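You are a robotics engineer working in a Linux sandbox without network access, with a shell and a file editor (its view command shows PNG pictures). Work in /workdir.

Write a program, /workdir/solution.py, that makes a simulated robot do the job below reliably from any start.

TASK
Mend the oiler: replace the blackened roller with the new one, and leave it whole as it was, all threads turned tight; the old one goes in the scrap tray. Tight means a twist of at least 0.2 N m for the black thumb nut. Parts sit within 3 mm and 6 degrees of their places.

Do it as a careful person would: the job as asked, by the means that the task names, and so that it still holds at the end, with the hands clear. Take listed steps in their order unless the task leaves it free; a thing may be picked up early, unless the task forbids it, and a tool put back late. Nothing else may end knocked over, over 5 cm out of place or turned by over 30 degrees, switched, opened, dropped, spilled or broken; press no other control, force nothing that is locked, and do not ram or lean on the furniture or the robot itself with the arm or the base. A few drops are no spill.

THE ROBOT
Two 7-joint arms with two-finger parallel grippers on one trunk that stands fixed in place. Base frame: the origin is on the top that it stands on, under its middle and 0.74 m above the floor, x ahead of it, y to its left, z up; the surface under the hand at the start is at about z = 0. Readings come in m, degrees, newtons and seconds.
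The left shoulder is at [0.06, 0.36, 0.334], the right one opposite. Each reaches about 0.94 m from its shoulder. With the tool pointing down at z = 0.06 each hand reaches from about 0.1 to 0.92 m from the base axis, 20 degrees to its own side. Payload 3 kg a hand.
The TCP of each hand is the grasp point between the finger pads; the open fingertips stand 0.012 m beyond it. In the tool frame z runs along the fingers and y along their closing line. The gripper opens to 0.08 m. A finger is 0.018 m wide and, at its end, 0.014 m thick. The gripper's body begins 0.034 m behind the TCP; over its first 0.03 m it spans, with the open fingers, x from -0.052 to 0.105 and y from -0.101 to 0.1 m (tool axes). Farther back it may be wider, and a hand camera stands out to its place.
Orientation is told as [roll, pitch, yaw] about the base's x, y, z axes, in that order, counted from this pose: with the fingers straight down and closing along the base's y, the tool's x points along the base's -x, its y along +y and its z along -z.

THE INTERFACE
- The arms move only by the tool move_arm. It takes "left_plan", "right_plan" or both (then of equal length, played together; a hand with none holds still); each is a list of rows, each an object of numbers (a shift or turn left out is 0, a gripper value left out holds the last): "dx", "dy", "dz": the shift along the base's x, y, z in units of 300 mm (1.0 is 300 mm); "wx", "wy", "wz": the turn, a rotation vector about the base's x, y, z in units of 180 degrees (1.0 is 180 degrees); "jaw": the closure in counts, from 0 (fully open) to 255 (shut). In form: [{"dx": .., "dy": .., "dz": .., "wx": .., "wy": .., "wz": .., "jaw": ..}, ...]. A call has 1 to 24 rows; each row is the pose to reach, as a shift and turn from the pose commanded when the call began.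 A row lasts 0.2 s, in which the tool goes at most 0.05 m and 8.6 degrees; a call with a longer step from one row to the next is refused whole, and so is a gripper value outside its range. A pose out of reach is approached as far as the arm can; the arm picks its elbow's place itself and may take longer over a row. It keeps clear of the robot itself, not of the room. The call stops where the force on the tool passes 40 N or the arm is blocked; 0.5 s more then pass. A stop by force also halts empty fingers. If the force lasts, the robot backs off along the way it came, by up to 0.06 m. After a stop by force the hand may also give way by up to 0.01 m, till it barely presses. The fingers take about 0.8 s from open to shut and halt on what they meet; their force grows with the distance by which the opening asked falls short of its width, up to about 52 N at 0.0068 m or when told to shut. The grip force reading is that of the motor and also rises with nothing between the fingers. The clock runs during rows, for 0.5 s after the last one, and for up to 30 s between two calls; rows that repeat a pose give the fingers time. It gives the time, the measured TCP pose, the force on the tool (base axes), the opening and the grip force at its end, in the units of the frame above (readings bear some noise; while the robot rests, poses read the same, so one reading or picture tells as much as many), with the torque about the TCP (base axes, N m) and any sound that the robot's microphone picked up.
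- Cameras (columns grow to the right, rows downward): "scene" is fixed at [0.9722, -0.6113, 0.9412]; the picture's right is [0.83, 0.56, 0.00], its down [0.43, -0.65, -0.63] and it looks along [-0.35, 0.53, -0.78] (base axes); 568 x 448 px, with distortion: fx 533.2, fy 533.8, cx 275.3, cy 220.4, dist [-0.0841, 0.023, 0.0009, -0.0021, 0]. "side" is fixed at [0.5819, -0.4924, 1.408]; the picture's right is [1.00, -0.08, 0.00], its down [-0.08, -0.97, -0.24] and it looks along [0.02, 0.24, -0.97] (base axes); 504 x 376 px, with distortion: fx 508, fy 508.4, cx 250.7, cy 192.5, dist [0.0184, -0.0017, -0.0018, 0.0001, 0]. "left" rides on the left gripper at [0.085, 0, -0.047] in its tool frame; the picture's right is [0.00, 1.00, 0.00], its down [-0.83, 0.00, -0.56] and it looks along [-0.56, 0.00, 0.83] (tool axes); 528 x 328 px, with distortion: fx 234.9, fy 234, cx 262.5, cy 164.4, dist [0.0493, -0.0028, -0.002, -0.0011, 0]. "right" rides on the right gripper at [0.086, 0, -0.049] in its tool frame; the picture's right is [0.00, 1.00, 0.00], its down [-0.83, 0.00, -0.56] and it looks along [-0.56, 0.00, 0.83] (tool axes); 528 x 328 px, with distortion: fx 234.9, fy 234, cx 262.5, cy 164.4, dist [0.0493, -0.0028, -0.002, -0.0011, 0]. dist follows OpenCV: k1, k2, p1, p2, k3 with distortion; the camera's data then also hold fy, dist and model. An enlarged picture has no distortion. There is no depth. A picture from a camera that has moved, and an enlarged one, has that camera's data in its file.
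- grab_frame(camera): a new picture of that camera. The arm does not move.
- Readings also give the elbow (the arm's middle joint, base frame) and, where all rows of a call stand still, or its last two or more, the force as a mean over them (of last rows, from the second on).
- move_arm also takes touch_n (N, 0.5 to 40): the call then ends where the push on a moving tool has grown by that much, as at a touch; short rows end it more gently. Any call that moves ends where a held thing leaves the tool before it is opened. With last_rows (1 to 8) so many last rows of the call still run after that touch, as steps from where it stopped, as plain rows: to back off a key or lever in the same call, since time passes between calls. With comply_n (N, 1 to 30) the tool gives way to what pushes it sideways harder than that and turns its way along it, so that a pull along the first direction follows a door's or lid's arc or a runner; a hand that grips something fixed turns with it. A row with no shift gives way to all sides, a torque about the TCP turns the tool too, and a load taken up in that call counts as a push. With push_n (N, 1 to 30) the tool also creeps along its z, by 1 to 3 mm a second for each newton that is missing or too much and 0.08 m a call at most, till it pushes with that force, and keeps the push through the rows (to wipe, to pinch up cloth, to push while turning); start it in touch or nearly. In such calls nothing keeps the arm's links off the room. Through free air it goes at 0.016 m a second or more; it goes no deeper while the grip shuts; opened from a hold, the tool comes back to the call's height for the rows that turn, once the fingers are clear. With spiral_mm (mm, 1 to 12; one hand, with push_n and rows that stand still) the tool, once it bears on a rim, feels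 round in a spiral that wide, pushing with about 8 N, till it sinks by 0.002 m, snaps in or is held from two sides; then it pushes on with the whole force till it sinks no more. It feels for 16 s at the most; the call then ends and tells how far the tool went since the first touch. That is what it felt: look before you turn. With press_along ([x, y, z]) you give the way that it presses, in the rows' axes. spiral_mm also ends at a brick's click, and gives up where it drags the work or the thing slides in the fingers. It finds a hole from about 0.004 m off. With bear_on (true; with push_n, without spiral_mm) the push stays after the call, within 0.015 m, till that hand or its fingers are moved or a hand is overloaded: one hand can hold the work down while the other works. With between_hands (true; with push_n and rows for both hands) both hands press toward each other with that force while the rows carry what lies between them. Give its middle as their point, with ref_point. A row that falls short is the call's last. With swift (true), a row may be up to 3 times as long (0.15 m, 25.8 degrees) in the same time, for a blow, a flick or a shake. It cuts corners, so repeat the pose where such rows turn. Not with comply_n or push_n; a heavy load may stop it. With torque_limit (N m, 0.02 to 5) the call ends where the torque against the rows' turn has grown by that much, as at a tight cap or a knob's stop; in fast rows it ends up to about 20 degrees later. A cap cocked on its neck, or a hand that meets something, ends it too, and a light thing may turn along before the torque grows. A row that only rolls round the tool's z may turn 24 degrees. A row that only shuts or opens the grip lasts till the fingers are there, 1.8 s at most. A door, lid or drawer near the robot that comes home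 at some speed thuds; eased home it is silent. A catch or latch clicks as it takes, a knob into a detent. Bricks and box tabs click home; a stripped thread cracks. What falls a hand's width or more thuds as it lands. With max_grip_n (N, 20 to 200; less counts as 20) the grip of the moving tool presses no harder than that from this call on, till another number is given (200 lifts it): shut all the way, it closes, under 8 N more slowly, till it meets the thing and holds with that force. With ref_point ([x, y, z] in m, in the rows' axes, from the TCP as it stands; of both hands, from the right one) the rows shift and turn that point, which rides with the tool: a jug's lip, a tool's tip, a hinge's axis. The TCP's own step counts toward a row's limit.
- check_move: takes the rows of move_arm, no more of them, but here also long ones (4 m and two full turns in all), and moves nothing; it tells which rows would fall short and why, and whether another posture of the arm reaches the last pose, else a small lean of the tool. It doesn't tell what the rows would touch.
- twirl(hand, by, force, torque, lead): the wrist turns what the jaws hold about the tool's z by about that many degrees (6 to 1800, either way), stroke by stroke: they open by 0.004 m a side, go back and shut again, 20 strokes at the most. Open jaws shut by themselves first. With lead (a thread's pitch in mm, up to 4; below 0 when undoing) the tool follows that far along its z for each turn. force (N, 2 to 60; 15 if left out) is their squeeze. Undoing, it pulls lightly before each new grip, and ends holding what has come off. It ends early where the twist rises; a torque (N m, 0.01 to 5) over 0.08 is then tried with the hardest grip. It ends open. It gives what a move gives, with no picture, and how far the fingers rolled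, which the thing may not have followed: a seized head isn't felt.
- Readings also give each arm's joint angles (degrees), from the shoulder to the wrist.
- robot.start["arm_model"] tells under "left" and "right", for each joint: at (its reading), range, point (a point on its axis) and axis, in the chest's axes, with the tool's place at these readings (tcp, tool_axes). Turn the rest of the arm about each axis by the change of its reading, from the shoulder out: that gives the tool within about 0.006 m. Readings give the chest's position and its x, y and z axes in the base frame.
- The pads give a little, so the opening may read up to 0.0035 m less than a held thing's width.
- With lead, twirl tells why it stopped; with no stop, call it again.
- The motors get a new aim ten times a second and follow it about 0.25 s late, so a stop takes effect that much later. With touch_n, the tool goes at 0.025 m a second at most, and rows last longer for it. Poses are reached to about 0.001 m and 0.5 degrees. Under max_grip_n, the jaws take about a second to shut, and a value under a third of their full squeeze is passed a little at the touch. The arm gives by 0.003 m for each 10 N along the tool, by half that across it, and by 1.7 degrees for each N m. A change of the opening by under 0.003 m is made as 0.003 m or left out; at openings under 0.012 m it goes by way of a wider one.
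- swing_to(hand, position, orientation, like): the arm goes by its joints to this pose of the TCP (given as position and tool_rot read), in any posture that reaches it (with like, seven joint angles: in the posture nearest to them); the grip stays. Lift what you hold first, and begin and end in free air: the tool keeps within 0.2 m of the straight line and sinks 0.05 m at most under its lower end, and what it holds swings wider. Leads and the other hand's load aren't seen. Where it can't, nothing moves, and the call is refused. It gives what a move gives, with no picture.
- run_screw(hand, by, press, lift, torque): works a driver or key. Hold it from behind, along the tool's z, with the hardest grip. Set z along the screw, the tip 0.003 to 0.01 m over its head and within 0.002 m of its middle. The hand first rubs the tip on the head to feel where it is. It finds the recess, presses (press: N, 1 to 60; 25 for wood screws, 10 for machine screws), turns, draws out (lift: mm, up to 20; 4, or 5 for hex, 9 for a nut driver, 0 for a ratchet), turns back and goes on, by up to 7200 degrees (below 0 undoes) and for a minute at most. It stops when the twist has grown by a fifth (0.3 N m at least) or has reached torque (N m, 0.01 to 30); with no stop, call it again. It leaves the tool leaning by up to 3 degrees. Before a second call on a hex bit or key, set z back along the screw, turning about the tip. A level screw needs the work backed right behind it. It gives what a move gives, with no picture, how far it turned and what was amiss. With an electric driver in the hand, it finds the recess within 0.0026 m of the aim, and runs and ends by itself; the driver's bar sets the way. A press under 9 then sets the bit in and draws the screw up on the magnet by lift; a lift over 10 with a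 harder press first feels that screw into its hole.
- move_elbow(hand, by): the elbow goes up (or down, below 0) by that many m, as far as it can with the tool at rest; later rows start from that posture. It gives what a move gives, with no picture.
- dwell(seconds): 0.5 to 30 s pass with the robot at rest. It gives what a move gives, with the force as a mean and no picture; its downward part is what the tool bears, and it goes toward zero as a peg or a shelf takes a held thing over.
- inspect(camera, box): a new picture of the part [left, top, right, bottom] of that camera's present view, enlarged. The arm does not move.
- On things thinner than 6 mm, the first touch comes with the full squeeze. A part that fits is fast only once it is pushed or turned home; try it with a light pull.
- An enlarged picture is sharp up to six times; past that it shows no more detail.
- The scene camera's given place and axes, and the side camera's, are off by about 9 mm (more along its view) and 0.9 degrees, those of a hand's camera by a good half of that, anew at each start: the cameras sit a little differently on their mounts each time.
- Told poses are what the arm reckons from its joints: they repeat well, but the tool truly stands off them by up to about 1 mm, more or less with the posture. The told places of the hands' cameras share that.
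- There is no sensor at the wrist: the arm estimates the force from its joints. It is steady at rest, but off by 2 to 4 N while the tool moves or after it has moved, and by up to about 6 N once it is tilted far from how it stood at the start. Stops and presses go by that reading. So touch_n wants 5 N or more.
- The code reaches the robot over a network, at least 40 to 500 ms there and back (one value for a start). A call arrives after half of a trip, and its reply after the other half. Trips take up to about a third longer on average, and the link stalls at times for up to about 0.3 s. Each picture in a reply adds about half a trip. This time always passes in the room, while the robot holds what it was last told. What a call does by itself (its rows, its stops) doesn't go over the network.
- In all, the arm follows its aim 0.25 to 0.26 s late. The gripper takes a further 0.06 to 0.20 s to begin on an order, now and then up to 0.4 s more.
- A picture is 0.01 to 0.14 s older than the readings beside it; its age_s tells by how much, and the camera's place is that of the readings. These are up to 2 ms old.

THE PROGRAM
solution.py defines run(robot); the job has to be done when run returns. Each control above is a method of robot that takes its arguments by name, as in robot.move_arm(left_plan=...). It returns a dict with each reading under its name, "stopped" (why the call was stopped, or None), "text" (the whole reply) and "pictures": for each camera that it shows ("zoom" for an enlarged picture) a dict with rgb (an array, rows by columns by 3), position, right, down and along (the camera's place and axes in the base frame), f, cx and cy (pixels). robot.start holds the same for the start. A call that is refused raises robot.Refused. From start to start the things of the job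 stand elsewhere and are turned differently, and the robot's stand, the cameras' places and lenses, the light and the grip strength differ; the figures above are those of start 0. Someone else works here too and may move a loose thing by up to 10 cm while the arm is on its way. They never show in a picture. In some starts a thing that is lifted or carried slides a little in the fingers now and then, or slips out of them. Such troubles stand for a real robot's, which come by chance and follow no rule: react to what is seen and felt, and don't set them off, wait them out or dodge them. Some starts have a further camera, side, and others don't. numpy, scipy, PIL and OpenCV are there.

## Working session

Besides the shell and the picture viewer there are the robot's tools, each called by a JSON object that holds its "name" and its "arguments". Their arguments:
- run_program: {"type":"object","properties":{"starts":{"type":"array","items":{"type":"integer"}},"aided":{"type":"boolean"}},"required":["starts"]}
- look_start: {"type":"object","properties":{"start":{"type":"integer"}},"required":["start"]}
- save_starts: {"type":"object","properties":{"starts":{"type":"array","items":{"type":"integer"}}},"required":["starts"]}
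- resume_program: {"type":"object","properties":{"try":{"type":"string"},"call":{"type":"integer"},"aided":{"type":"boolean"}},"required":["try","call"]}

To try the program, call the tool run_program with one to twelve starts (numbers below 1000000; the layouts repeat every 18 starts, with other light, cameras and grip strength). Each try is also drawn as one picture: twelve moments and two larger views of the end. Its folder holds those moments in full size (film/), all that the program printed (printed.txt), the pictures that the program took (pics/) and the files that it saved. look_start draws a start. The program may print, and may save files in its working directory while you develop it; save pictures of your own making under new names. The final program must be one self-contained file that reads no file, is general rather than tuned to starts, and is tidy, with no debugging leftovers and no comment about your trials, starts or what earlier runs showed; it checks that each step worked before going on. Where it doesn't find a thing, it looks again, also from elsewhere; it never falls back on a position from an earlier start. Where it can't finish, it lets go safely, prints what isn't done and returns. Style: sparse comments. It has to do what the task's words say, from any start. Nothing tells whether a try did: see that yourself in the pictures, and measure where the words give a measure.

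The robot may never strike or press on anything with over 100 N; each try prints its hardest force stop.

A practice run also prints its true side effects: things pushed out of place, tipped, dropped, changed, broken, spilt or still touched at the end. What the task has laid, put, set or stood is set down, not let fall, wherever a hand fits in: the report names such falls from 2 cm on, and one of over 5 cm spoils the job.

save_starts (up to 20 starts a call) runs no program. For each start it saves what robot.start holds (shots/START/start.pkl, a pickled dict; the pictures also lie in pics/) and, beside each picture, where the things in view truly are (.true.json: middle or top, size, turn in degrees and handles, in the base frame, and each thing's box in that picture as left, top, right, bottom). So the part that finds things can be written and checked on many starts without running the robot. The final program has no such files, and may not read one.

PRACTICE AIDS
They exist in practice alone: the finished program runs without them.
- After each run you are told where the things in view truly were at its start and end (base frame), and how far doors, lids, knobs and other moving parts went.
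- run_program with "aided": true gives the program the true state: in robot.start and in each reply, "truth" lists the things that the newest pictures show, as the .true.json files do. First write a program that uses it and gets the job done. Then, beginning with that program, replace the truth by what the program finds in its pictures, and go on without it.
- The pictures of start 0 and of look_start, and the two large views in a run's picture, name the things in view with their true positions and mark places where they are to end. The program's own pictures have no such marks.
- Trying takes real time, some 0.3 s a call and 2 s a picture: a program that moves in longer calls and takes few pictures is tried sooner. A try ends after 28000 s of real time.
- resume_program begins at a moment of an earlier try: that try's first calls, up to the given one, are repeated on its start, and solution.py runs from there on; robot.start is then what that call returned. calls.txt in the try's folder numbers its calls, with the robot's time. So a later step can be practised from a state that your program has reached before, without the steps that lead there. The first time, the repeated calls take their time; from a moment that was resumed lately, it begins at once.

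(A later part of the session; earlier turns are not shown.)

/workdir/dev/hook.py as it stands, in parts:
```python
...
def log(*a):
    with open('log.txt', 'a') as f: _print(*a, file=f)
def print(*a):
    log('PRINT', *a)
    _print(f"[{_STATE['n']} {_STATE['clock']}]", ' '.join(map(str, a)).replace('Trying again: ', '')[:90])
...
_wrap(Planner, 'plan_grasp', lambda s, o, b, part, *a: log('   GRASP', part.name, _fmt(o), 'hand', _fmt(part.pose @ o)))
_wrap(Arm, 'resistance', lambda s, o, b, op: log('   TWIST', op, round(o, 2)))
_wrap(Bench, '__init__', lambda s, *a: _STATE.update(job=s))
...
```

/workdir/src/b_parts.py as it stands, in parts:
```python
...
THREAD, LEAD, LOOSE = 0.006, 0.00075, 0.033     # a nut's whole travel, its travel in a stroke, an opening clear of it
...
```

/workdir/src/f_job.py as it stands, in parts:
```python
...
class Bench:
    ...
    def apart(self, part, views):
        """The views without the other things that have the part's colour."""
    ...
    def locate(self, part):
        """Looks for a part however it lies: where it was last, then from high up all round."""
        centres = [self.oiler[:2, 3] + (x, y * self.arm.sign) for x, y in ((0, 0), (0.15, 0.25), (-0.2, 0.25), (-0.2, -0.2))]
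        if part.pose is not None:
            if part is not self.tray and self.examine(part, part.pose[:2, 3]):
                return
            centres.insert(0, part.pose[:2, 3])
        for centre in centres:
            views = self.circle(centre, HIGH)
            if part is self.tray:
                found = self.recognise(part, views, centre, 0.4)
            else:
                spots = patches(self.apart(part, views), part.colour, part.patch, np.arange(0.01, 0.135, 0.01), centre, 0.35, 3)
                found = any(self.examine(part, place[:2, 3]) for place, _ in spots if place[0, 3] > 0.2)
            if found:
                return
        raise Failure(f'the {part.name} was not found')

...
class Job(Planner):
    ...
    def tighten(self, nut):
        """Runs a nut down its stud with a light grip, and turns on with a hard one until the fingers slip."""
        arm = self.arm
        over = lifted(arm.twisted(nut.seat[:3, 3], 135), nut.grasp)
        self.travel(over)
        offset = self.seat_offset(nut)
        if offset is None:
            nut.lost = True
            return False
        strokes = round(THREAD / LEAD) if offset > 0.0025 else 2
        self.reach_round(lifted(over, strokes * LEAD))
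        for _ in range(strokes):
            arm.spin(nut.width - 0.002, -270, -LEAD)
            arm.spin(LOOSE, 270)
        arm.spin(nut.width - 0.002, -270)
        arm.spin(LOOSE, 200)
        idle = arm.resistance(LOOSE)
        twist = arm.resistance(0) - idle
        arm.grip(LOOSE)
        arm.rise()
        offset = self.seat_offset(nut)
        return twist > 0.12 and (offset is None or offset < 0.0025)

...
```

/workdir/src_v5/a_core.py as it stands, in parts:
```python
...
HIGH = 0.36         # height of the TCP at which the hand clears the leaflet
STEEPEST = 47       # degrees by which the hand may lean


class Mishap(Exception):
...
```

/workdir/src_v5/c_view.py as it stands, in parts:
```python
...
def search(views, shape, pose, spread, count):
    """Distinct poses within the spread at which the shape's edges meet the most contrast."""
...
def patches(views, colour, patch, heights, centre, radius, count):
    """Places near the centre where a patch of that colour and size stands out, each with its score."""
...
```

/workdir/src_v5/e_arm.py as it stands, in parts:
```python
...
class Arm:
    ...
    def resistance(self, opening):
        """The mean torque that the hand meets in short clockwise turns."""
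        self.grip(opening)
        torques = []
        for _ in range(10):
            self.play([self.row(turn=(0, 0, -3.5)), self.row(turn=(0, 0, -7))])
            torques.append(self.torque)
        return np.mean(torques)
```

```bash
cd /workdir && for r in runs/004_start0 runs/008_start0; do ls $r; cat $r/calls.txt | tail -30; cut -c1-700 $r/printed.txt | tail -40; grep -n -B3 -A8 twirl $r/solution.py | head -60; done
```

```text
calls.txt
film
film.png
pics
printed.txt
solution.py
1 2.8 s move_arm
2 3.0 s grab_frame
3 4.5 s move_arm
4 4.7 s grab_frame
5 59.4 s twirl
6 59.6 s grab_frame
7 121.0 s twirl
8 121.2 s grab_frame
9 182.1 s twirl
10 182.3 s grab_frame
11 201.6 s twirl
12 201.8 s grab_frame
13 203.7 s move_arm
14 203.9 s grab_frame
15 204.3 s inspect
16 204.7 s inspect
   TRUE black thumb nut [0.543, -0.163, 0.107] 0.0 0 [0.1, 0.114]
   TRUE black thumb nut [0.657, -0.127, 0.107] 0.0 0 [0.1, 0.114]
down 4.5 [0.5436, -0.1638, 0.1146] [0.0, 0.0, 0.0] F [0.6, 0.6, 0.0] T [-0.04, 0.12, 0.06] op 0.04 0.0 stop None []
   TRUE black thumb nut [0.543, -0.163, 0.107] 0.0 0 [0.1, 0.114]
   TRUE black thumb nut [0.657, -0.127, 0.107] 0.0 0 [0.1, 0.114]
twirl 59.4 [0.5428, -0.1627, 0.1169] [0.2, -0.3, -180.0] F [0.0, 0.3, 0.2] T [-0.19, 0.17, -0.19] op 0.0387 0.1 stop None ['fingers rolled: -720.0', 'strokes: 5']
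['stopped', 'text', 'clock', 'left_position', 'left_tool_rot', 'left_ft_force', 'left_mean force', 'left_ft_torque', 'left_opening', 'left_finger_force', 'left_joint angles', 'left_elbow', 'right_position', 'right_tool_rot', 'right_ft_force', 'right_mean force', 'right_ft_torque', 'right_opening', 'right_finger_force', 'right_joint angles', 'right_elbow', 'chest position', 'chest axes', 'fingers rolled', 'strokes', 'truth', 'pictures']
   TRUE black thumb nut [0.543, -0.163, 0.109] -15.0 0 [0.102, 0.116]
   TRUE black thumb nut [0.657, -0.127, 0.107] 0.0 0 [0.1, 0.114]
twirl 121.0 [0.5432, -0.1627, 0.1187] [0.7, 0.1, -179.4] F [-0.7, 0.4, -1.1] T [0.19, -0.2, -0.03] op 0.0378 0.0 stop None ['fingers rolled: -720.0', 'strokes: 5']
   TRUE black thumb nut [0.543, -0.163, 0.111] -15.0 0 [0.104, 0.118]
   TRUE black thumb nut [0.657, -0.127, 0.107] 0.0 0 [0.1, 0.114]
twirl 182.1 [0.5432, -0.1626, 0.1223] [1.0, 0.3, -178.9] F [-0.6, 0.1, -0.3] T [-0.07, -0.1, 0.01] op 0.0378 0.0 stop None ['fingers rolled: -720.0', 'strokes: 5']
   TRUE black thumb nut [0.543, -0.163, 0.113] -14.0 0 [0.106, 0.12]
   TRUE black thumb nut [0.657, -0.127, 0.107] 0.0 0 [0.1, 0.114]
twirl 201.6 [0.5424, -0.163, 0.127] [0.8, -0.9, -108.6] F [0.7, 0.4, -1.5] T [0.04, 0.14, 0.0] op 0.0238 20.5 stop it has come off its thread and is still held ['fingers rolled: -250.0', 'strokes: 2', 'stopped: it has come off its thread and is still held']
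   TRUE black thumb nut [0.543, -0.163, 0.118] -124.0 2 [0.11, 0.126]
   TRUE black thumb nut [0.657, -0.127, 0.107] 0.0 0 [0.1, 0.114]
up 203.7 [0.5422, -0.163, 0.1675] [0.8, -0.9, -108.6] F [0.2, -1.2, -0.8] T [0.14, 0.01, -0.06] op 0.0234 49.5 stop None []
   TRUE black thumb nut [0.543, -0.163, 0.158] -124.0 2 [0.15, 0.166]
   TRUE black thumb nut [0.657, -0.127, 0.107] 0.0 0 [0.1, 0.114]
48-    show('down', a.goto([*N,0.1145], step=0.02))
49-    truth(robot,['nut'])
50-    for k in range(6):
51:        r = robot.twirl(hand='right', by=-720, force=20, torque=1.0, lead=-1.0)
52-        a.last=r; a.sync()
53:        show('twirl', r)
54-        if k==0: print([k for k in r])
55-        truth(robot,['nut'])
56-        if r['right_opening']<0.027: break
57-    show('up', a.goto(a.p+[0,0,0.04], step=0.01))
58-    truth(robot,['nut'])
59-    robot.inspect(camera='right', box=[170,120,360,300])
60-    robot.inspect(camera='scene', box=[195,205,305,300])
calls.txt
film
film.png
pics
printed.txt
solution.py
236 441.9 s move_arm
237 443.4 s move_arm
238 444.8 s move_arm
239 445.1 s grab_frame
240 446.3 s move_arm
241 456.0 s twirl
242 456.2 s grab_frame
243 464.6 s twirl
244 464.9 s grab_frame
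245 465.9 s move_arm
246 467.2 s move_arm
247 468.4 s move_arm
248 469.7 s move_arm
249 471.0 s move_arm
250 471.2 s grab_frame
251 472.7 s move_arm
252 474.0 s move_arm
253 475.4 s move_arm
254 475.6 s grab_frame
255 477.1 s move_arm
256 478.5 s move_arm
257 479.8 s move_arm
258 480.0 s grab_frame
259 481.5 s move_arm
260 482.9 s move_arm
261 484.2 s move_arm
262 484.4 s grab_frame
263 485.7 s move_arm
264 486.8 s move_arm
265 487.1 s grab_frame
right_finger_force: 0.2
right_joint angles: [-95.2, -35.5, 119.2, 129.8, 49.0, 42.4, -117.7]
right_elbow: [0.1511, -0.1508, 0.5679]
chest position: [0.0, -0.0001, 0.334]
chest axes: [[1.0, 0.0, 0.0], [0.0, 1.0, 0.0], [0.0, 0.0, 1.0]]
fingers rolled: 90.0
strokes: 2
twirl 456.0 [0.5428, -0.1632, 0.1136] [0.0, -0.1, 106.6] F [0.2, 0.6, 0.0] T [-0.09, 0.19, -0.07] op 0.0386 0.2 stop  ['fingers rolled: 90.0', 'strokes: 2']
   NUT [([0.543, -0.163, 0.107], -99.0, 0)]
-0.94]
right_ft_torque: [-0.11, 0.06, 0.09]
right_opening: 0.0382
right_finger_force: 0.1
right_joint angles: [-87.9, -46.6, 110.6, 128.3, 60.8, 51.3, -33.8]
right_elbow: [0.1279, -0.1079, 0.5301]
chest position: [0.0, -0.0001, 0.334]
chest axes: [[1.0, 0.0, 0.0], [0.0, 1.0, 0.0], [0.0, 0.0, 1.0]]
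fingers rolled: 90.0
strokes: 2
twirl 464.6 [0.543, -0.1626, 0.1139] [0.0, 0.1, 16.4] F [0.7, 0.6, -1.0] T [-0.11, 0.06, 0.09] op 0.0382 0.1 stop  ['fingers rolled: 90.0', 'strokes: 2']
   NUT [([0.543, -0.163, 0.107], -99.0, 0)]
grip 467.2 [0.543, -0.1629, 0.1139] [0.0, 0.1, 16.4] F [1.1, -0.7, -0.4] T [-0.02, 0.3, 0.05] op 0.0238 51.9 stop  []
hard 468.4 [0.5431, -0.1629, 0.1141] [0.0, 0.0, 12.6] F [1.0, -0.8, -0.6] T [0.3, 0.2, -0.08] op 0.0237 51.5 stop  []
hard 469.7 [0.5431, -0.1629, 0.1142] [0.0, 0.1, 8.6] F [0.8, 0.1, -0.1] T [-0.08, -0.02, -0.04] op 0.0235 52.0 stop  []
hard 471.0 [0.5432, -0.1629, 0.1142] [0.0, 0.0, 5.0] F [1.1, -2.5, 2.1] T [0.04, -0.16, 0.37] op 0.0234 51.4 stop  []
   NUT [([0.543, -0.163, 0.107], -100.0, 0)]
hard 472.7 [0.543, -0.163, 0.1142] [0.0, 0.0, 1.3] F [0.1, -0.9, 0.0] T [0.16, 0.01, 0.38] op 0.0234 52.7 stop  []
hard 474.0 [0.5431, -0.163, 0.1142] [0.0, 0.0, -2.7] F [0.1, -0.8, 1.7] T [0.25, 0.03, 0.47] op 0.0234 52.2 stop  []
hard 475.4 [0.5432, -0.163, 0.1142] [-0.1, -0.2, -6.4] F [0.8, -2.2, 2.1] T [0.16, 0.04, 0.43] op 0.0235 51.9 stop  []
   NUT [([0.543, -0.163, 0.107], -108.0, 0)]
hard 477.1 [0.5431, -0.163, 0.1143] [0.0, -0.2, -10.8] F [0.0, -4.1, 2.4] T [0.23, -0.12, 0.42] op 0.0235 51.9 stop  []
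hard 478.5 [0.543, -0.163, 0.1143] [0.0, -0.3, -14.7] F [2.0, -0.8, 1.3] T [0.09, 0.16, 0.28] op 0.0238 52.2 stop  []
hard 479.8 [0.5428, -0.1629, 0.1143] [0.0, -0.3, -18.7] F [-0.2, -1.4, 3.5] T [0.3, 0.03, 0.33] op 0.0238 52.5 stop  []
   NUT [([0.543, -0.163, 0.107], -110.0, 0)]
hard 481.5 [0.5428, -0.1629, 0.1143] [0.0, -0.3, -22.9] F [0.0, -0.2, 2.3] T [0.0, -0.01, 0.43] op 0.0238 51.8 stop  []
hard 482.9 [0.5429, -0.1629, 0.1143] [0.0, -0.3, -27.5] F [-1.2, -1.1, 1.4] T [0.34, -0.22, 0.01] op 0.0237 51.6 stop  []
hard 484.2 [0.543, -0.163, 0.1143] [0.0, 0.0, -31.5] F [0.5, -0.1, 2.4] T [0.11, -0.05, 0.06] op 0.0235 52.5 stop  []
   NUT [([0.543, -0.163, 0.107], -111.0, 0)]
open 485.7 [0.5428, -0.1629, 0.1139] [0.0, 0.0, -31.6] F [0.2, 0.0, -0.1] T [0.08, -0.23, 0.04] op 0.0334 0.1 stop  []
   NUT [([0.543, -0.163, 0.107], -111.0, 0)]
95-    nut(robot)
96-    show('open',a.goto(jaw=jaw(0.033)))
97-    for tq in (0.3,0.5):
98:        r = robot.twirl(hand='right', by=90, force=20, torque=tq, lead=1.0); a.last=r; a.sync(); print(r['text'][-330:]); show('twirl',r); nut(robot)
99-    a.goto(R=down(rpy_of(a.R)[2]))
100-    show('grip',a.goto(jaw=255))
101-    for k in range(12):
102-        show('hard',a.goto(R=Rot.from_euler('z',-4,degrees=True).as_matrix()@a.R, ang=2)); 
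103-        if k%3==2: nut(robot)
104-    show('open',a.goto(jaw=jaw(0.033)))
105-    a.goto(a.p+[0,0,0.05]); nut(robot)
```

```bash
cd /workdir && cat > dev/t_twist.py <<'EOF'
import glob,re,numpy as np
rows=[]
for f in sorted(glob.glob('runs/*/log.txt')):
    L=open(f).read().split('\n'); cur=[]; idle=None
    for l in L:
        if 'tighten>resistance [' in l:
            m=re.search(r'Tz (\S+) op (\S+) (\S+)',l); cur.append((float(m[1]),float(m[2]),float(m[3])))
        if 'TWIST' in l:
            a=np.array(cur); cur=[]
            if len(a)!=10: idle=None; continue
            if a[:,1].mean()>0.03: idle=a[:,0]
            elif idle is not None:
                h=np.sort(a[:,0]); rows.append((f,a[:,2].mean(),h.mean()-idle.mean(),h[-3:].mean()-idle.mean(),h[-5:].mean()-idle.mean(),np.sort(idle)[-3:].mean()-idle.mean(),idle.std(),h.std(),h[-3:].mean()-np.sort(idle)[-3:].mean()))
A=np.array([r[1:] for r in rows]); print(len(A))
for k,n in enumerate('grip mean top3 top5 idle_top3 idle_sd hard_sd top3-top3'.split()): print(n,np.percentile(A[:,k],[0,2,10,50,90,100]).round(3))
for lo,hi in((0,41),(41,45),(45,50),(50,60)):
    s=A[(A[:,0]>=lo)&(A[:,0]<hi)]
    if len(s): print(lo,hi,len(s),s.mean(0).round(3),s.min(0).round(3))
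for r in sorted(rows,key=lambda r:r[3])[:8]: print(r[0],np.round(r[1:],2))
EOF
python dev/t_twist.py
```

```text
84
grip [37.88  38.634 39.821 44.975 49.905 54.05 ]
mean [0.144 0.168 0.194 0.25  0.312 0.395]
top3 [0.277 0.299 0.347 0.425 0.504 0.554]
top5 [0.249 0.267 0.308 0.365 0.447 0.51 ]
idle_top3 [0.031 0.037 0.046 0.07  0.113 0.159]
idle_sd [0.03  0.034 0.041 0.062 0.094 0.125]
hard_sd [0.075 0.08  0.112 0.144 0.183 0.223]
top3-top3 [0.203 0.224 0.266 0.343 0.433 0.497]
0 41 18 [39.629  0.234  0.397  0.349  0.074  0.061  0.141  0.323] [37.88   0.144  0.277  0.249  0.042  0.039  0.077  0.22 ]
41 45 27 [43.786  0.26   0.412  0.367  0.08   0.07   0.136  0.333] [4.188e+01 1.650e-01 3.070e-01 2.760e-01 3.600e-02 3.000e-02 7.500e-02
 2.030e-01]
45 50 31 [46.697  0.254  0.426  0.374  0.075  0.065  0.148  0.351] [4.501e+01 1.850e-01 3.230e-01 2.820e-01 3.800e-02 3.400e-02 8.200e-02
 2.430e-01]
50 60 8 [52.955  0.288  0.482  0.423  0.066  0.062  0.167  0.416] [5.186e+01 2.370e-01 4.110e-01 3.480e-01 3.100e-02 3.200e-02 1.550e-01
 3.200e-01]
runs/029_start119/log.txt [4.088e+01 1.700e-01 2.800e-01 2.600e-01 5.000e-02 4.000e-02 1.000e-01
 2.300e-01]
runs/035_start132/log.txt [38.96  0.18  0.28  0.25  0.06  0.05  0.08  0.22]
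runs/020_start73/log.txt [44.91  0.18  0.31  0.28  0.1   0.09  0.12  0.2 ]
runs/020_start68/log.txt [46.02  0.18  0.32  0.28  0.08  0.07  0.12  0.24]
runs/035_start143/log.txt [37.88  0.18  0.33  0.3   0.07  0.06  0.14  0.26]
runs/028_start113/log.txt [42.94  0.25  0.34  0.32  0.06  0.06  0.09  0.28]
runs/035_start132/log.txt [39.13  0.14  0.34  0.27  0.04  0.04  0.16  0.3 ]
runs/035_start140/log.txt [47.88  0.21  0.34  0.31  0.08  0.08  0.13  0.26]
```

```bash
cd /workdir && rm -rf src_v6 && cp -r src src_v6 && python - <<'EOF'
import re
def sub(f,a,b):
    s=open(f).read(); assert s.count(a)==1,(f,a,s.count(a)); open(f,'w').write(s.replace(a,b))
sub('src/e_arm.py','"""The mean torque that the hand meets in short clockwise turns."""','"""The torques that the hand meets in short clockwise turns, lowest first."""')
sub('src/e_arm.py','return np.mean(torques)','return np.sort(torques)')
sub('src/f_job.py','''        idle = arm.resistance(LOOSE)
        twist = arm.resistance(0) - idle
''','''        idle = arm.resistance(LOOSE).mean()
        twist = arm.resistance(0)[-3:].mean() - idle        # the fingers stick and slip; the nut takes the peaks
''')
sub('src/f_job.py','return twist > 0.12 and','return twist > TIGHT and')
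sub('src/f_job.py','''                spots = patches(self.apart(part, views), part.colour, part.patch, np.arange(0.01, 0.135, 0.01), centre, 0.35, 3)
''','''                heights = np.arange(0.01, 0.135, 0.01)
                spots = patches(self.apart(part, views), part.colour, part.patch, heights, centre, 0.35, 3)
''')
sub('dev/hook.py',"log('   TWIST', op, round(o, 2))","log('   TWIST', op, o.mean().round(2), o[-3:].mean().round(2))")
EOF
cat src/b_parts.py src/e_grips.py src/d_table.py
```

```text
# ---------------------------------------------------------------- the things of the job

@dataclass(eq=False)
class Part:
    """A loose thing; its origin is the middle of its underside, with x along its length."""
    name: str
    colour: tuple           # least and most log(R/G), log(B/G) and log(G), counted from the table's
    shape: list
    patch: tuple            # half length and half width of the coloured area seen from above
    middle: float           # height of that area
    width: float = 0.0      # between the fingers
    grasp: float = 0.0      # height of the TCP over the origin
    falls: tuple = ()       # the rolls, pitches and yaws with which it may lie after a fall
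    rests: tuple = ()       # the rolls and pitches at which it can stand, each with the tilt from which it settles
    proof: float = 0.58     # the share of its edges that has to be seen where it lies after a fall
    pose: np.ndarray = None
    seat: np.ndarray = None
    lost: bool = False      # the pose is only a guess

    @property
    def long(self):
        return self.patch[0] > self.patch[1]

    @property
    def opening(self):
        return self.width + 0.012

    @property
    def seated(self):
        return self.pose is self.seat and not self.lost

    @property
    def on_table(self):
        return self.pose is not None and self.pose[2, 3] == 0 and self.pose[2, 2] > 0.9999 and not self.lost

    def place(self, pose):
        """Takes a measured pose, made exact where the part is in its seat or stands on the table."""
        if self.shape is ROLLER:
            spin = np.degrees(np.arctan2(pose[2, 1], pose[2, 2]))
            pose = pose @ frame((0, 0, 0.015)) @ turned(roll=-spin) @ frame((0, 0, -0.015))
        if self.pose is not None and pose[:3, 0] @ self.pose[:3, 0] < 0:
            pose = pose @ frame(yaw=180)
        middle, error = apply(pose, (0, 0, self.middle)), inverse(self.seat) @ pose
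        if tilt_of(pose) < 12 and abs(pose[2, 3]) < 0.003:
            pose = frame(middle[:2], yaw_of(pose))
        elif tilt_of(pose) < (12 if self.shape is NUT else 4):
            if norm(error[:3, 3]) < 0.004 and (self.shape is NUT or abs(error[1, 0]) < 0.07):
                pose = self.seat
            elif self.shape is NUT:
                pose = frame(middle - (0, 0, self.middle))
        self.pose, self.lost = pose, False


SHEEN = ((-0.08, -0.16, -1.3), (0.08, 0.15, 0.8))
WOOD = ((-0.055, -0.12, -1.3), (0.055, 0.09, 0.6))
WHITE = ((-0.24, 0.06, 0.0), (-0.02, 0.36, 2.0))
YELLOW = ((0.0, -2.0, -1.3), (0.45, -0.35, 2.0))
BRASS = ((0.0, -2.0, -1.8), (0.6, -0.25, 2.0))
RED = ((0.4, -0.5, -2.2), (1.6, 0.6, 1.0))
BLUE = ((-1.3, 0.48, -2.0), (-0.3, 1.5, 1.0))
STEEL = ((-0.3, 0.1, -0.9), (-0.04, 0.45, 2.0))
BLACK = ((-0.36, 0.14, -3.0), (-0.06, 0.6, 0.1))
SOOT = ((-0.2, -0.05, -3.0), (0.12, 0.4, -0.4))

STUDS = np.array([[-0.057, -0.018], [0.057, 0.018]])
STUD_TOP, POST_TOP, BASE_TOP, TRAY_FLOOR = 0.118, 0.092, 0.0095, 0.004
PEAKS = [(0, 0, 0.138), (*STUDS[0], STUD_TOP), (*STUDS[1], STUD_TOP)]
THREAD, LEAD, LOOSE = 0.006, 0.00075, 0.033     # a nut's whole travel, its travel in a stroke, an opening clear of it
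BASE = [box(0.1, 0.036, (0, BASE_TOP))]
PLATE = lattice(np.arange(-0.096, 0.097, 0.008), np.arange(-0.032, 0.033, 0.008), [BASE_TOP])
POSTS = [box((x, x + 0.013), (y, y + 0.0225), (BASE_TOP, POST_TOP))
         for x in (-0.0635, 0.0505) for y in (-0.028, 0.0055)]
FRAME = BASE + POSTS + [rod(0.003, (POST_TOP, STUD_TOP), centre=stud) for stud in STUDS]
ROLLER = [rod(radius, ends, 0.001, (0, 0.015), axis=0)
          for radius, ends in ((0.015, (-0.048, 0.048)), (0.005, (0.0475, 0.072)), (0.005, (-0.072, -0.0475)))]
WICK = [box(0.0478, 0.0118, (0.005, 0.0148)), box(0.046, 0.01, (0, 0.005)),
        box((0.0478, 0.0658), 0.005, (0.005, 0.0148)), box((-0.0658, -0.0478), 0.005, (0.005, 0.0148))]
TRAY = [box(0.055, 0.018, (TRAY_FLOOR, TRAY_FLOOR + 0.0002)), box(0.099, 0.0535, (0.0288, 0.029))]


def bridge_shape(z=0.0):
    return [box(0.07, 0.028, (z, z + 0.008)), rod(0.012, (z + 0.013, z + 0.042), 0.001),
            rod(0.014, (z + 0.042, z + 0.046), 0.001)]


def nut_shape(z=0.0, centre=(0, 0)):
    return [rod(0.012, (z + 0.004, z + 0.014), centre=centre)]


BRIDGE = bridge_shape() + [rod(0.0034, (0.0078, 0.008), centre=stud) for stud in STUDS]
NUT = nut_shape() + [rod(0.007, (0, 0.004)), rod(0.0033, (0, 0.0002)), rod(0.0033, (0.0138, 0.014))]
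WHOLE = BASE + POSTS + bridge_shape(POST_TOP) + nut_shape(0.1, STUDS[0]) + nut_shape(0.1, STUDS[1])


def roller(name, colour):
    return Part(name, colour, ROLLER, (0.048, 0.015), 0.018, 0.03, 0.018, ([0], range(-40, 41, 10), [0]), [(0, 0, 15)])


def wick_bar():
    return Part('wick bar', RED, WICK, (0.056, 0.011), 0.009, 0.024, 0.014,
                (range(0, 360, 45), range(-45, 46, 15), [0]),
                [(0, 0, 15), (90, 0, 0), (-90, 0, 0), (0, 90, 0), (0, -90, 0)], 0.52)


def bridge():
    return Part('bridge', BRASS, BRIDGE, (0.014, 0.014), 0.03, 0.028, 0.032,
                (range(-120, 121, 20), range(-30, 31, 15), range(0, 180, 12)), [(0, 0, 50)], 0.45)


def thumb_nut(which):
    return Part(f'{which} thumb nut', BLACK, NUT, (0.0115, 0.0115), 0.009, 0.024, 0.0145,
                ([0], range(0, 181, 45), range(0, 360, 60)), [(0, 0, 30), (0, 90, 20), (0, -90, 20)], 0.62)


def fingers(opening):
    """The fingers in the hand's frame: origin at the TCP, z up, and x the way that its camera looks."""
    profile = ((0.002, -0.013), (0.016, -0.013), (0.031, 0.025), (0.031, 0.04), (0.002, 0.04))
    return [Solid([(x, side * (opening / 2 + y), z) for x in (-0.0105, 0.0105) for y, z in profile])
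            for side in (-1, 1)]


# ---------------------------------------------------------------- ways to hold a part

def plain_grasps(part):
    top = (0, 0, part.grasp)
    if part.shape is NUT:
        return [(frame(top, yaw), 0) for yaw in range(0, 360, 30)]
    if part.shape is BRIDGE:
        return [(frame(top, yaw), 0 if yaw % 180 == 90 else 0.02) for yaw in range(0, 360, 45)]
    lifts = (0, 0.006) if part.shape is ROLLER and part.on_table else [0]
    return [(frame(top, yaw) @ frame((-shift, 0, lift)), 0.03 * abs(shift - 0.008) + lift)
            for yaw, shift, lift in lattice((0, 180), np.arange(-0.036, 0.037, 0.004), lifts)]


def leaning_grasps(part):
    if part.long:
        spin = np.degrees(np.arctan2(part.pose[2, 1], part.pose[2, 2]))
        ways = lattice(np.arange(-0.04, 0.041, 0.01), (0, 90) if abs(wrap(spin, 90)) < 17 else [-spin], (0, 180))
    else:
        uphill = np.degrees(np.arctan2(part.pose[2, 1], part.pose[2, 0]))
        ways = lattice([0], [0], uphill + np.arange(0, 360, 15 if part.on_table else 30))
    floor, own = corners(part.shape, part.pose)[:, 2].min(), wires(part.shape, part.pose)
    for shift, roll, yaw in ways:
        for lean in range(-180, 180, 5):
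            hand = part.pose @ frame((shift, 0, part.middle)) @ turned(roll) @ turned(0, lean, yaw)
            if abs(hand[2, 1]) < 0.3 and tilt_of(hand) < STEEPEST:
                lift = max(floor + 0.002 - underside(hand), 0)
                grasp = inverse(part.pose) @ lifted(hand, lift)
                if lift < 0.015 and clearance(lifted(hand, lift), part.opening, own) > -0.001:
                    yield grasp, (laying(part, inverse(grasp))[1] + 0.03 * abs(shift) + 0.01 * abs(hand[2, 1])
                                  + 0.2 * lift + min(abs(lean), 30) / 10000 + 0.005 * part.on_table)


def grasps(part):
    """The ways to take a part, as the hand's pose in the part's frame, each with its cost, cheapest first."""
    options = plain_grasps(part) if part.seated or part.on_table else []
    return sorted(options + ([] if part.seated else list(leaning_grasps(part))), key=lambda option: option[1])


def tipping(part):
    """For a wick that lies on its side, the poses from which the shut fingers can roll it upright."""
    if part.shape is not WICK or abs(part.pose[2, 1]) < 0.95 or corners(part.shape, part.pose)[:, 2].max() > 0.028:
        return []
    way = flattened(part.pose @ frame((0, 0, part.middle)) @ turned(pitch=90))
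    return [way @ frame((-0.021, 0, 0.022), yaw) for yaw in (0, 180)]


def laying(part, hold):
    """The hand's pose over the origin that sets a part held like this down as upright as may be, and its cost."""
    if part.shape is NUT:
        hold = hold @ frame(yaw=np.degrees(np.arctan2(-hold[1, 0], hold[1, 1])))
    points = corners(part.shape, hold)
    for roll, pitch, give in part.rests:
        exact = turned(roll, pitch) @ inverse(hold)
        axis = np.cross(exact[:3, 2], (0, 0, 1))
        for tilt in range(0, give + 1, 5):
            hand = at_height(motion(np.r_[0, 0, 0, axis * np.radians(tilt) / (norm(axis) + 1e-9)]) @ exact, 0)
            touch = -apply(hand, points)[:, 2].min()
            drop = max(-underside(hand) - touch, 0)
            if tilt_of(hand) < STEEPEST and drop < 0.005:
                hand = inverse(flattened(hand)) @ at_height(hand, touch + drop)
                return hand, 0.008 * (roll != 0 or pitch != 0) + tilt / 10000 + 0.5 * drop
    return frame((0, 0, max(-points[:, 2].min(), 0.013))), 0.02


class Table:
    """A map of how high the things on the table may stand; what has not been seen counts as cluttered."""
    CELL, CLUTTER, TALL = 0.0025, 0.033, 0.3

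    def __init__(self, centre):
        steps = np.arange(-0.55, 0.55, self.CELL)
        self.points = lattice(centre[0] + steps, centre[1] + steps, [0]).reshape(len(steps), -1, 3)
        self.height = np.full(self.points.shape[:2], self.CLUTTER)

    def blobs(self, mask, area):
        _, labels, stats, _ = cv2.connectedComponentsWithStats(mask.astype(np.uint8))
        return mask & (stats[:, cv2.CC_STAT_AREA] * self.CELL ** 2 > area)[labels]

    def update(self, view, overview=False):
        """Enters what a view shows; only an overview tells what is tall, that is, large and white."""
        pixels = view.project(self.points)
        eye = view.pose[:3, 3]
        seen = view.shows(pixels) & (norm(self.points[..., :2] - eye[:2], axis=2) < 1.5 * eye[2])
        seen = (cv2.erode(seen.astype(np.uint8), np.ones((3, 3))) > 0) & (overview | (self.height < self.TALL))
        tint = cv2.GaussianBlur(view.sample(view.tint, pixels), (0, 0), 0.8)
        edged = np.hypot(*np.gradient(tint[..., 2])) > 0.12
        cluttered = self.blobs(seen & (edged | ((tint < WOOD[0]) | (tint > WOOD[1])).any(2)), 1.5e-4)
        self.height[seen & ~cluttered] = 0
        self.height[cluttered] = np.maximum(self.height[cluttered], self.CLUTTER)
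        if overview:
            white = (cluttered & (tint[..., 2] > 0.38) & (tint[..., 0] < 0.02)).astype(np.uint8)
            tall = self.blobs(cv2.morphologyEx(white, cv2.MORPH_CLOSE, np.ones((5, 5))) > 0, 0.015)
            for outline in cv2.findContours(tall.astype(np.uint8), cv2.RETR_EXTERNAL, cv2.CHAIN_APPROX_SIMPLE)[0]:
                cv2.fillConvexPoly(self.height, cv2.convexHull(outline), self.TALL)

    def distance_to_tall(self, places):
        tall = self.points[::2, ::2][self.height[::2, ::2] == self.TALL]
        return KDTree(np.vstack([tall, (9, 9, 0)])[:, :2]).query(np.asarray(places)[:, :2])[0]

    def tops(self):
        _, labels = cv2.connectedComponents((self.height == 0).astype(np.uint8))
        bare = labels == 1 + np.bincount(labels.ravel(), minlength=2)[1:].argmax()
        return np.dstack([self.points[..., :2], np.maximum(self.height, self.CLUTTER)])[::2, ::2][~bare[::2, ::2]]


def blue_places(pictures):
    """The places on the table that look bluest in these pictures."""
    points = lattice(np.arange(0.2, 0.9, 0.005), np.arange(-0.5, 0.5, 0.005), [0.02]).reshape(140, -1, 3)
    blue = 0
    for view in map(View, pictures):
        pixels = view.project(points)
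        blue = blue + cv2.GaussianBlur(view.sample(view.coloured(BLUE), pixels) * view.shows(pixels), (0, 0), 8)
    while blue.max() > 0.03:
        place = points[np.unravel_index(blue.argmax(), blue.shape)]
        yield place[:2]
        blue[norm(points - place, axis=2) < 0.2] = 0
```

```bash
cd /workdir && cat src/c_view.py
```

```text
# ---------------------------------------------------------------- pictures

class View:
    """A picture with its camera; the mount is the correction of the camera's told place."""

    def __init__(self, picture, mount=np.eye(4), wood=None):
        self.rgb = np.asarray(picture['rgb'], np.float32)
        self.smooth = cv2.GaussianBlur(self.rgb, (0, 0), 0.7)
        self.told = frame(picture['position'])
        self.told[:3, :3] = np.array([picture['right'], picture['down'], picture['along']]).T
        self.mount = mount
        self.focal = np.array([picture['f'], picture.get('fy', picture['f'])])
        self.centre = np.array([picture['cx'], picture['cy']])
        self.dist = picture.get('dist', np.zeros(5))
        self.usable = np.zeros(self.rgb.shape[:2], np.uint8)
        self.usable[2:-2, 2:-2] = 1
        self.screens = []
        red, green, blue = np.moveaxis(np.log(self.smooth + 4), 2, 0)
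        tint = np.dstack([red - green, blue - green, green])
        self.wood = np.median(tint[(red - blue > 0.17) & (red - blue < 0.7)], 0) if wood is None else wood
        self.tint = tint - self.wood
        wooden = self.coloured(SHEEN)[..., None]
        nearby = cv2.blur(np.dstack([self.tint * wooden, wooden]), (71, 71))
        self.tint -= np.maximum(nearby[..., :3] / (nearby[..., 3:] + 0.03), -0.25)

    @property
    def pose(self):
        return self.told @ self.mount

    def project(self, points, nudge=np.eye(4)):
        local = apply(inverse(self.pose @ nudge), points)
        x, y = np.moveaxis(local[..., :2] / np.maximum(local[..., 2:], 1e-3), -1, 0).clip(-3, 3)
        k1, k2, p1, p2 = self.dist[:4]
        r = x * x + y * y
        gain = 1 + k1 * r.clip(0, 2) + k2 * r.clip(0, 2) ** 2
        bent = np.stack([x * gain + 2 * p1 * x * y + p2 * (r + 2 * x * x),
                         y * gain + 2 * p2 * x * y + p1 * (r + 2 * y * y)], -1)
        return bent * self.focal + self.centre

    def coloured(self, colour):
        return ((self.tint > colour[0]) & (self.tint < colour[1])).all(2).astype(np.float32)

    def without(self, shape, pose, margin=1):
        """This view with whatever the shape covers left out."""
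        view = copy(self)
        view.usable = self.usable.copy()
        for solid in shape:
            outline = cv2.convexHull(self.project(apply(pose, solid.corners)).astype(np.int32))
            cv2.fillConvexPoly(view.usable, outline, 0)
            cv2.polylines(view.usable, [outline], True, 0, margin)
        return view

    def behind(self, things):
        """This view with the knowledge that these things, each a shape and a pose, hide what is behind them."""
        view = copy(self)
        view.screens = [(solid, inverse(pose)) for shape, pose in things for solid in shape]
        return view

    @staticmethod
    def sample(image, pixels, how=cv2.INTER_LINEAR):
        return cv2.remap(image, pixels.astype(np.float32), None, how)

    def shows(self, pixels):
        return self.sample(self.usable, pixels, cv2.INTER_NEAREST) > 0

    def sees(self, points):
        seen = self.shows(self.project(points)[None])[0]
        for solid, into in self.screens:
            seen &= ~solid.hides(apply(into, points), apply(into, self.pose[:3, 3]))
        return seen


class Probe:
    """The contrast of pictures across the edges of a shape, within some pixels of where they should be."""

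    def __init__(self, views, shape, pose, reach, stride=1):
        self.steps = np.arange(-reach - 1, reach + 1.1, 0.5)
        self.lines, contrast = [], []
        for view in views:
            points, tangents = contour(shape, apply(inverse(pose), view.pose[:3, 3]), stride)
            keep = view.sees(apply(pose, points))
            keep[0] = True
            pixels = view.project(apply(pose, points[keep]))
            along = view.project(apply(pose, (points + 1e-4 * tangents)[keep])) - pixels
            along /= norm(along, axis=1)[:, None] + 1e-12
            across = along[:, ::-1] * [1, -1]
            line = pixels[:, None] + self.steps[:, None] * across[:, None]
            colour = sum(view.sample(view.smooth, line + k * along[:, None]) for k in (-1.5, 0, 1.5)) / 3
            slope = norm(np.gradient(colour, 0.5, axis=1), axis=2) * 100 / (colour.mean(2) + 40)
            contrast.append(slope * view.shows(line))
            self.lines.append((view, points[keep], pixels, across))
        self.contrast = np.vstack(contrast)

    def shift(self, pose, nudge=np.eye(4)):
        return np.hstack([((view.project(apply(pose, points), nudge) - pixels) * across).sum(1)
                          for view, points, pixels, across in self.lines])

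    def peaks(self):
        """Offset and weight of the best edge along each search line."""
        c = self.contrast
        left, middle, right = c[:, :-2], c[:, 1:-1], c[:, 2:]
        steps = self.steps[1:-1]
        merit = ((middle > left) & (middle >= right)) * middle / (middle + 8) * np.exp(-(steps / steps[-1]) ** 2)
        rows, best = np.arange(len(c)), merit.argmax(1)
        left, middle, right = left[rows, best], middle[rows, best], right[rows, best]
        offset = steps[best] + (0.25 * (left - right) / np.minimum(left - 2 * middle + right, -1e-6)).clip(-0.25, 0.25)
        return offset, (merit.max(1) > 0) * middle ** 2 / (middle ** 2 + 16)

    def support(self):
        offset, weight = self.peaks()
        return float(np.mean(weight * np.exp(-offset ** 2 / 2))) if len(offset) >= 12 else 0.0


def derivative(function, spread):
    return np.array([function(step) - function(-step) for step in np.diag(spread) * 0.01]).T * 50


def solve(residual, weight, spread, scale):
    """Robust least squares; spread is the expected size of each unknown."""
    slope, start = derivative(residual, spread), residual(np.zeros(len(spread)))
    step = np.zeros(len(spread))
    for _ in range(8):
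        trust = weight / (1 + ((start + slope @ step) / scale) ** 2)
        step = -np.linalg.solve(slope.T @ (slope * trust[:, None]) + np.eye(len(step)), slope.T @ (trust * start))
    return step * spread


def spread_of(shift, turn):
    return np.r_[np.broadcast_to(shift, 3), np.radians(np.broadcast_to(turn, 3))]


def search(views, shape, pose, spread, count):
    """Distinct poses within the spread at which the shape's edges meet the most contrast."""
    draws = np.random.default_rng(0).uniform(-1, 1, (2500, 6))
    probe = Probe(views, shape, pose, 40, len(views))
    slope = derivative(lambda step: probe.shift(pose @ motion(step)), spread)
    blur = max(1.0, 0.08 * np.median(norm(slope, axis=1)))
    merit = cv2.GaussianBlur(probe.contrast / (probe.contrast + 8), (0, 1), 2 * blur)
    shifts = draws @ slope.T
    cells = (2 * (shifts - probe.steps[0])).round().astype(int).clip(0, len(probe.steps) - 1)
    merit = merit[np.arange(len(merit)), cells].mean(1)
    for _ in range(count):
        best = merit.argmax()
        merit[np.abs(shifts - shifts[best]).mean(1) < 1.5 * blur] = 0
        yield pose @ motion(draws[best] * spread)


def refine(views, shape, pose, spread, stride=1):
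    pose = next(search(views, shape, pose, spread * 0.3, 1))
    for reach in (4, 2.5, 2):
        probe = Probe(views, shape, pose, reach, stride)
        offset, weight = probe.peaks()
        pose = pose @ motion(solve(lambda step: probe.shift(pose @ motion(step)) - offset, weight, spread, reach / 4))
    return pose, Probe(views, shape, pose, 2, stride).support()


def best_of(sightings):
    return max(sightings, key=lambda sighting: sighting[1], default=(None, 0))


def fit(views, shape, guess, spread, tries=3):
    """The pose of a shape near a guess, and the share of its edges that the pictures bear out."""
    starts = [guess, *search(views, shape, guess, spread, tries)]
    return best_of(refine(views, shape, start, spread) for start in starts)


def patches(views, colour, patch, heights, centre, radius, count):
    """Places near the centre where a patch of that colour and size stands out, each with its score."""
    cell = max(0.002, radius / 160)
    steps = np.arange(-radius, radius, cell)
    points = lattice(centre[0] + steps, centre[1] + steps, [0]).reshape(len(steps), -1, 3)
    size = int((np.hypot(*patch[:2]) + 0.016) / cell)
    around = lattice(*[np.arange(-size, size + 1) * cell] * 2, [0]).reshape(2 * size + 1, -1, 3)
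    kernels = {}
    for yaw in np.arange(0, 180, 7.5) if patch[0] > patch[1] else [0]:
        beyond = (np.abs(apply(frame(yaw=-yaw), around)[..., :2]) - patch[:2]).max(2)
        inside, ring = beyond < 0, (beyond > 0.004) & (beyond < 0.014)
        kernels[yaw] = inside / inside.sum() - ring / ring.sum()
    masks = [(2 * view.coloured(colour) - 1) * view.usable for view in views]
    best, where = np.zeros(points.shape[:2]), np.zeros((*points.shape[:2], 2))
    for height in heights:
        match = np.mean([view.sample(mask, view.project(points + (0, 0, height))) for view, mask in zip(views, masks)], 0)
        for yaw, kernel in kernels.items():
            score = cv2.filter2D(match, -1, kernel, borderType=0) / 2
            where[score > best] = height, yaw
            best = np.maximum(best, score)
    for _ in range(count):
        at = np.unravel_index(best.argmax(), best.shape)
        if best[at] < 0.3 / np.sqrt(len(views)):
            return
        yield frame((*points[at][:2], where[at][0]), where[at][1]), best[at]
        best[norm(points - points[at], axis=2) < 1.5 * patch[0]] = 0


def find(view, part, centre, radius):
    """Sightings of a long part that stands upright on the table, as (pose, quality)."""
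    for place, score in patches([view], part.colour, part.patch, [part.middle], centre, radius, 3):
        pose, support = fit([view], part.shape, at_height(place, 0), spread_of((0.008, 0.008, 0.001), (0, 0, 8)), 2)
        yield pose, np.sqrt(support * score)


def likely_poses(views, part, place, count=30):
    """The ways for a fallen part to lie at a patch of its colour that agree best with the colours round it."""
    points = np.vstack([0.8 * solid.samples[::5, :3] + 0.2 * solid.corners.mean(0) for solid in part.shape])
    shifts = np.arange(-0.036, 0.037, 0.006) if part.long else [0]
    poses = np.array([[place @ turned(*angles) @ frame((shift, 0, -part.middle)) for shift in shifts]
                      for angles in lattice(*part.falls)])
    points = np.array([apply(pose, points) for pose in poses.reshape(-1, 4, 4)])
    score = -10.0 * (points[..., 2].min(1) < -0.01)
    for view in views:
        mask = np.maximum(view.coloured(part.colour), view.coloured(STEEL) * (part.shape is BRIDGE))
        score = score + view.sample(cv2.GaussianBlur(mask, (0, 0), 1.5), view.project(points)).mean(1)
    score = score.reshape(poses.shape[:2])
    return [poses[k, score[k].argmax()] for k in np.argsort(-score.max(1))[:count]]


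def identify(views, part, guesses, things):
    """The pose near one of the guesses that the pictures bear out best, in plain view and not inside other things."""
    def credit(pose, support):
        in_view = np.mean([view.sees(wires(part.shape, pose)) for view in views])
        return pose, support * min(2 * in_view, 1) - 60 * max(overlap(corners(part.shape, pose), things) - 0.0015, 0)

    spread = spread_of((0.006, 0.005, 0.006), (15, 10, 10))
    return best_of(credit(*fit(views, part.shape, guess, spread, 1)) for guess in guesses)


def calibrate(views, shape, guesses):
    """Joint fit of a standing shape's pose and the mount of the hand camera that saw it."""
    pose, mount = frame(guesses[0][:2, 3], yaw_of(guesses[0])), views[0].mount
    spread = np.r_[spread_of((0.02, 0.02, 0), (0, 0, 5)), spread_of(0.01, 2)]
    for reach in (2, 3, 3, 2, 2):
        probes = [Probe([view], shape, guess, reach) for view, guess in zip(views, guesses)]
        offset, weight = np.hstack([probe.peaks() for probe in probes])

        def residual(step):
            moved, nudge = pose @ motion(step[:6]), motion(step[6:])
            return np.hstack([probe.shift(moved, nudge) for probe in probes]) - offset

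        step = solve(residual, weight, spread, reach / 3)
        pose, mount = pose @ motion(step[:6]), mount @ motion(step[6:])
        guesses = [pose] * len(views)
        for view in views:
            view.mount = mount
    return pose, mount, np.median([Probe([view], shape, pose, 2).support() for view in views])
```

```bash
cd /workdir && python - <<'EOF'
def sub(f,a,b):
    s=open(f).read(); assert s.count(a)==1,(f,a,s.count(a)); open(f,'w').write(s.replace(a,b))
sub('src/a_core.py','STEEPEST = 47       # degrees by which the hand may lean\n','STEEPEST = 47       # degrees by which the hand may lean\nTIGHT = 0.2         # the twist, in N m, that a thumb nut has to take\n')
EOF
./build.sh && awk 'length>125{print FILENAME": "FNR": "length}' solution.py; python - <<'EOF'
import ast,re,collections
src=open('/workdir/solution.py').read(); t=ast.parse(src)
names=collections.Counter()
for n in ast.walk(t):
    if isinstance(n,ast.Name) and isinstance(n.ctx,ast.Load): names[n.id]+=1
    if isinstance(n,ast.Attribute) and isinstance(n.ctx,ast.Load): names[n.attr]+=1
for n in ast.walk(t):
    if isinstance(n,(ast.FunctionDef,ast.ClassDef)) and not names[n.name] and not n.name.startswith('__'): print('unused def',n.name)
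    if isinstance(n,(ast.Import,ast.ImportFrom)):
        for a in n.names:
            if not names[a.asname or a.name]: print('unused import',a.name)
    if isinstance(n,ast.Name) and isinstance(n.ctx,ast.Store) and not names[n.id] and n.id!='_': print('unused var',n.id,n.lineno)
    if isinstance(n,ast.Attribute) and isinstance(n.ctx,ast.Store) and not names[n.attr]: print('unused attr',n.attr,n.lineno)
    if isinstance(n,ast.FunctionDef):
        used={m.id for m in ast.walk(n) if isinstance(m,ast.Name) and isinstance(m.ctx,ast.Load)}
        for a in n.args.args:
            if a.arg not in used: print('unused arg',n.name,a.arg)
print(re.findall(r'open\(|truth|pickle|debug',src))
EOF
```

```text
1466 solution.py
unused def run
[]
```

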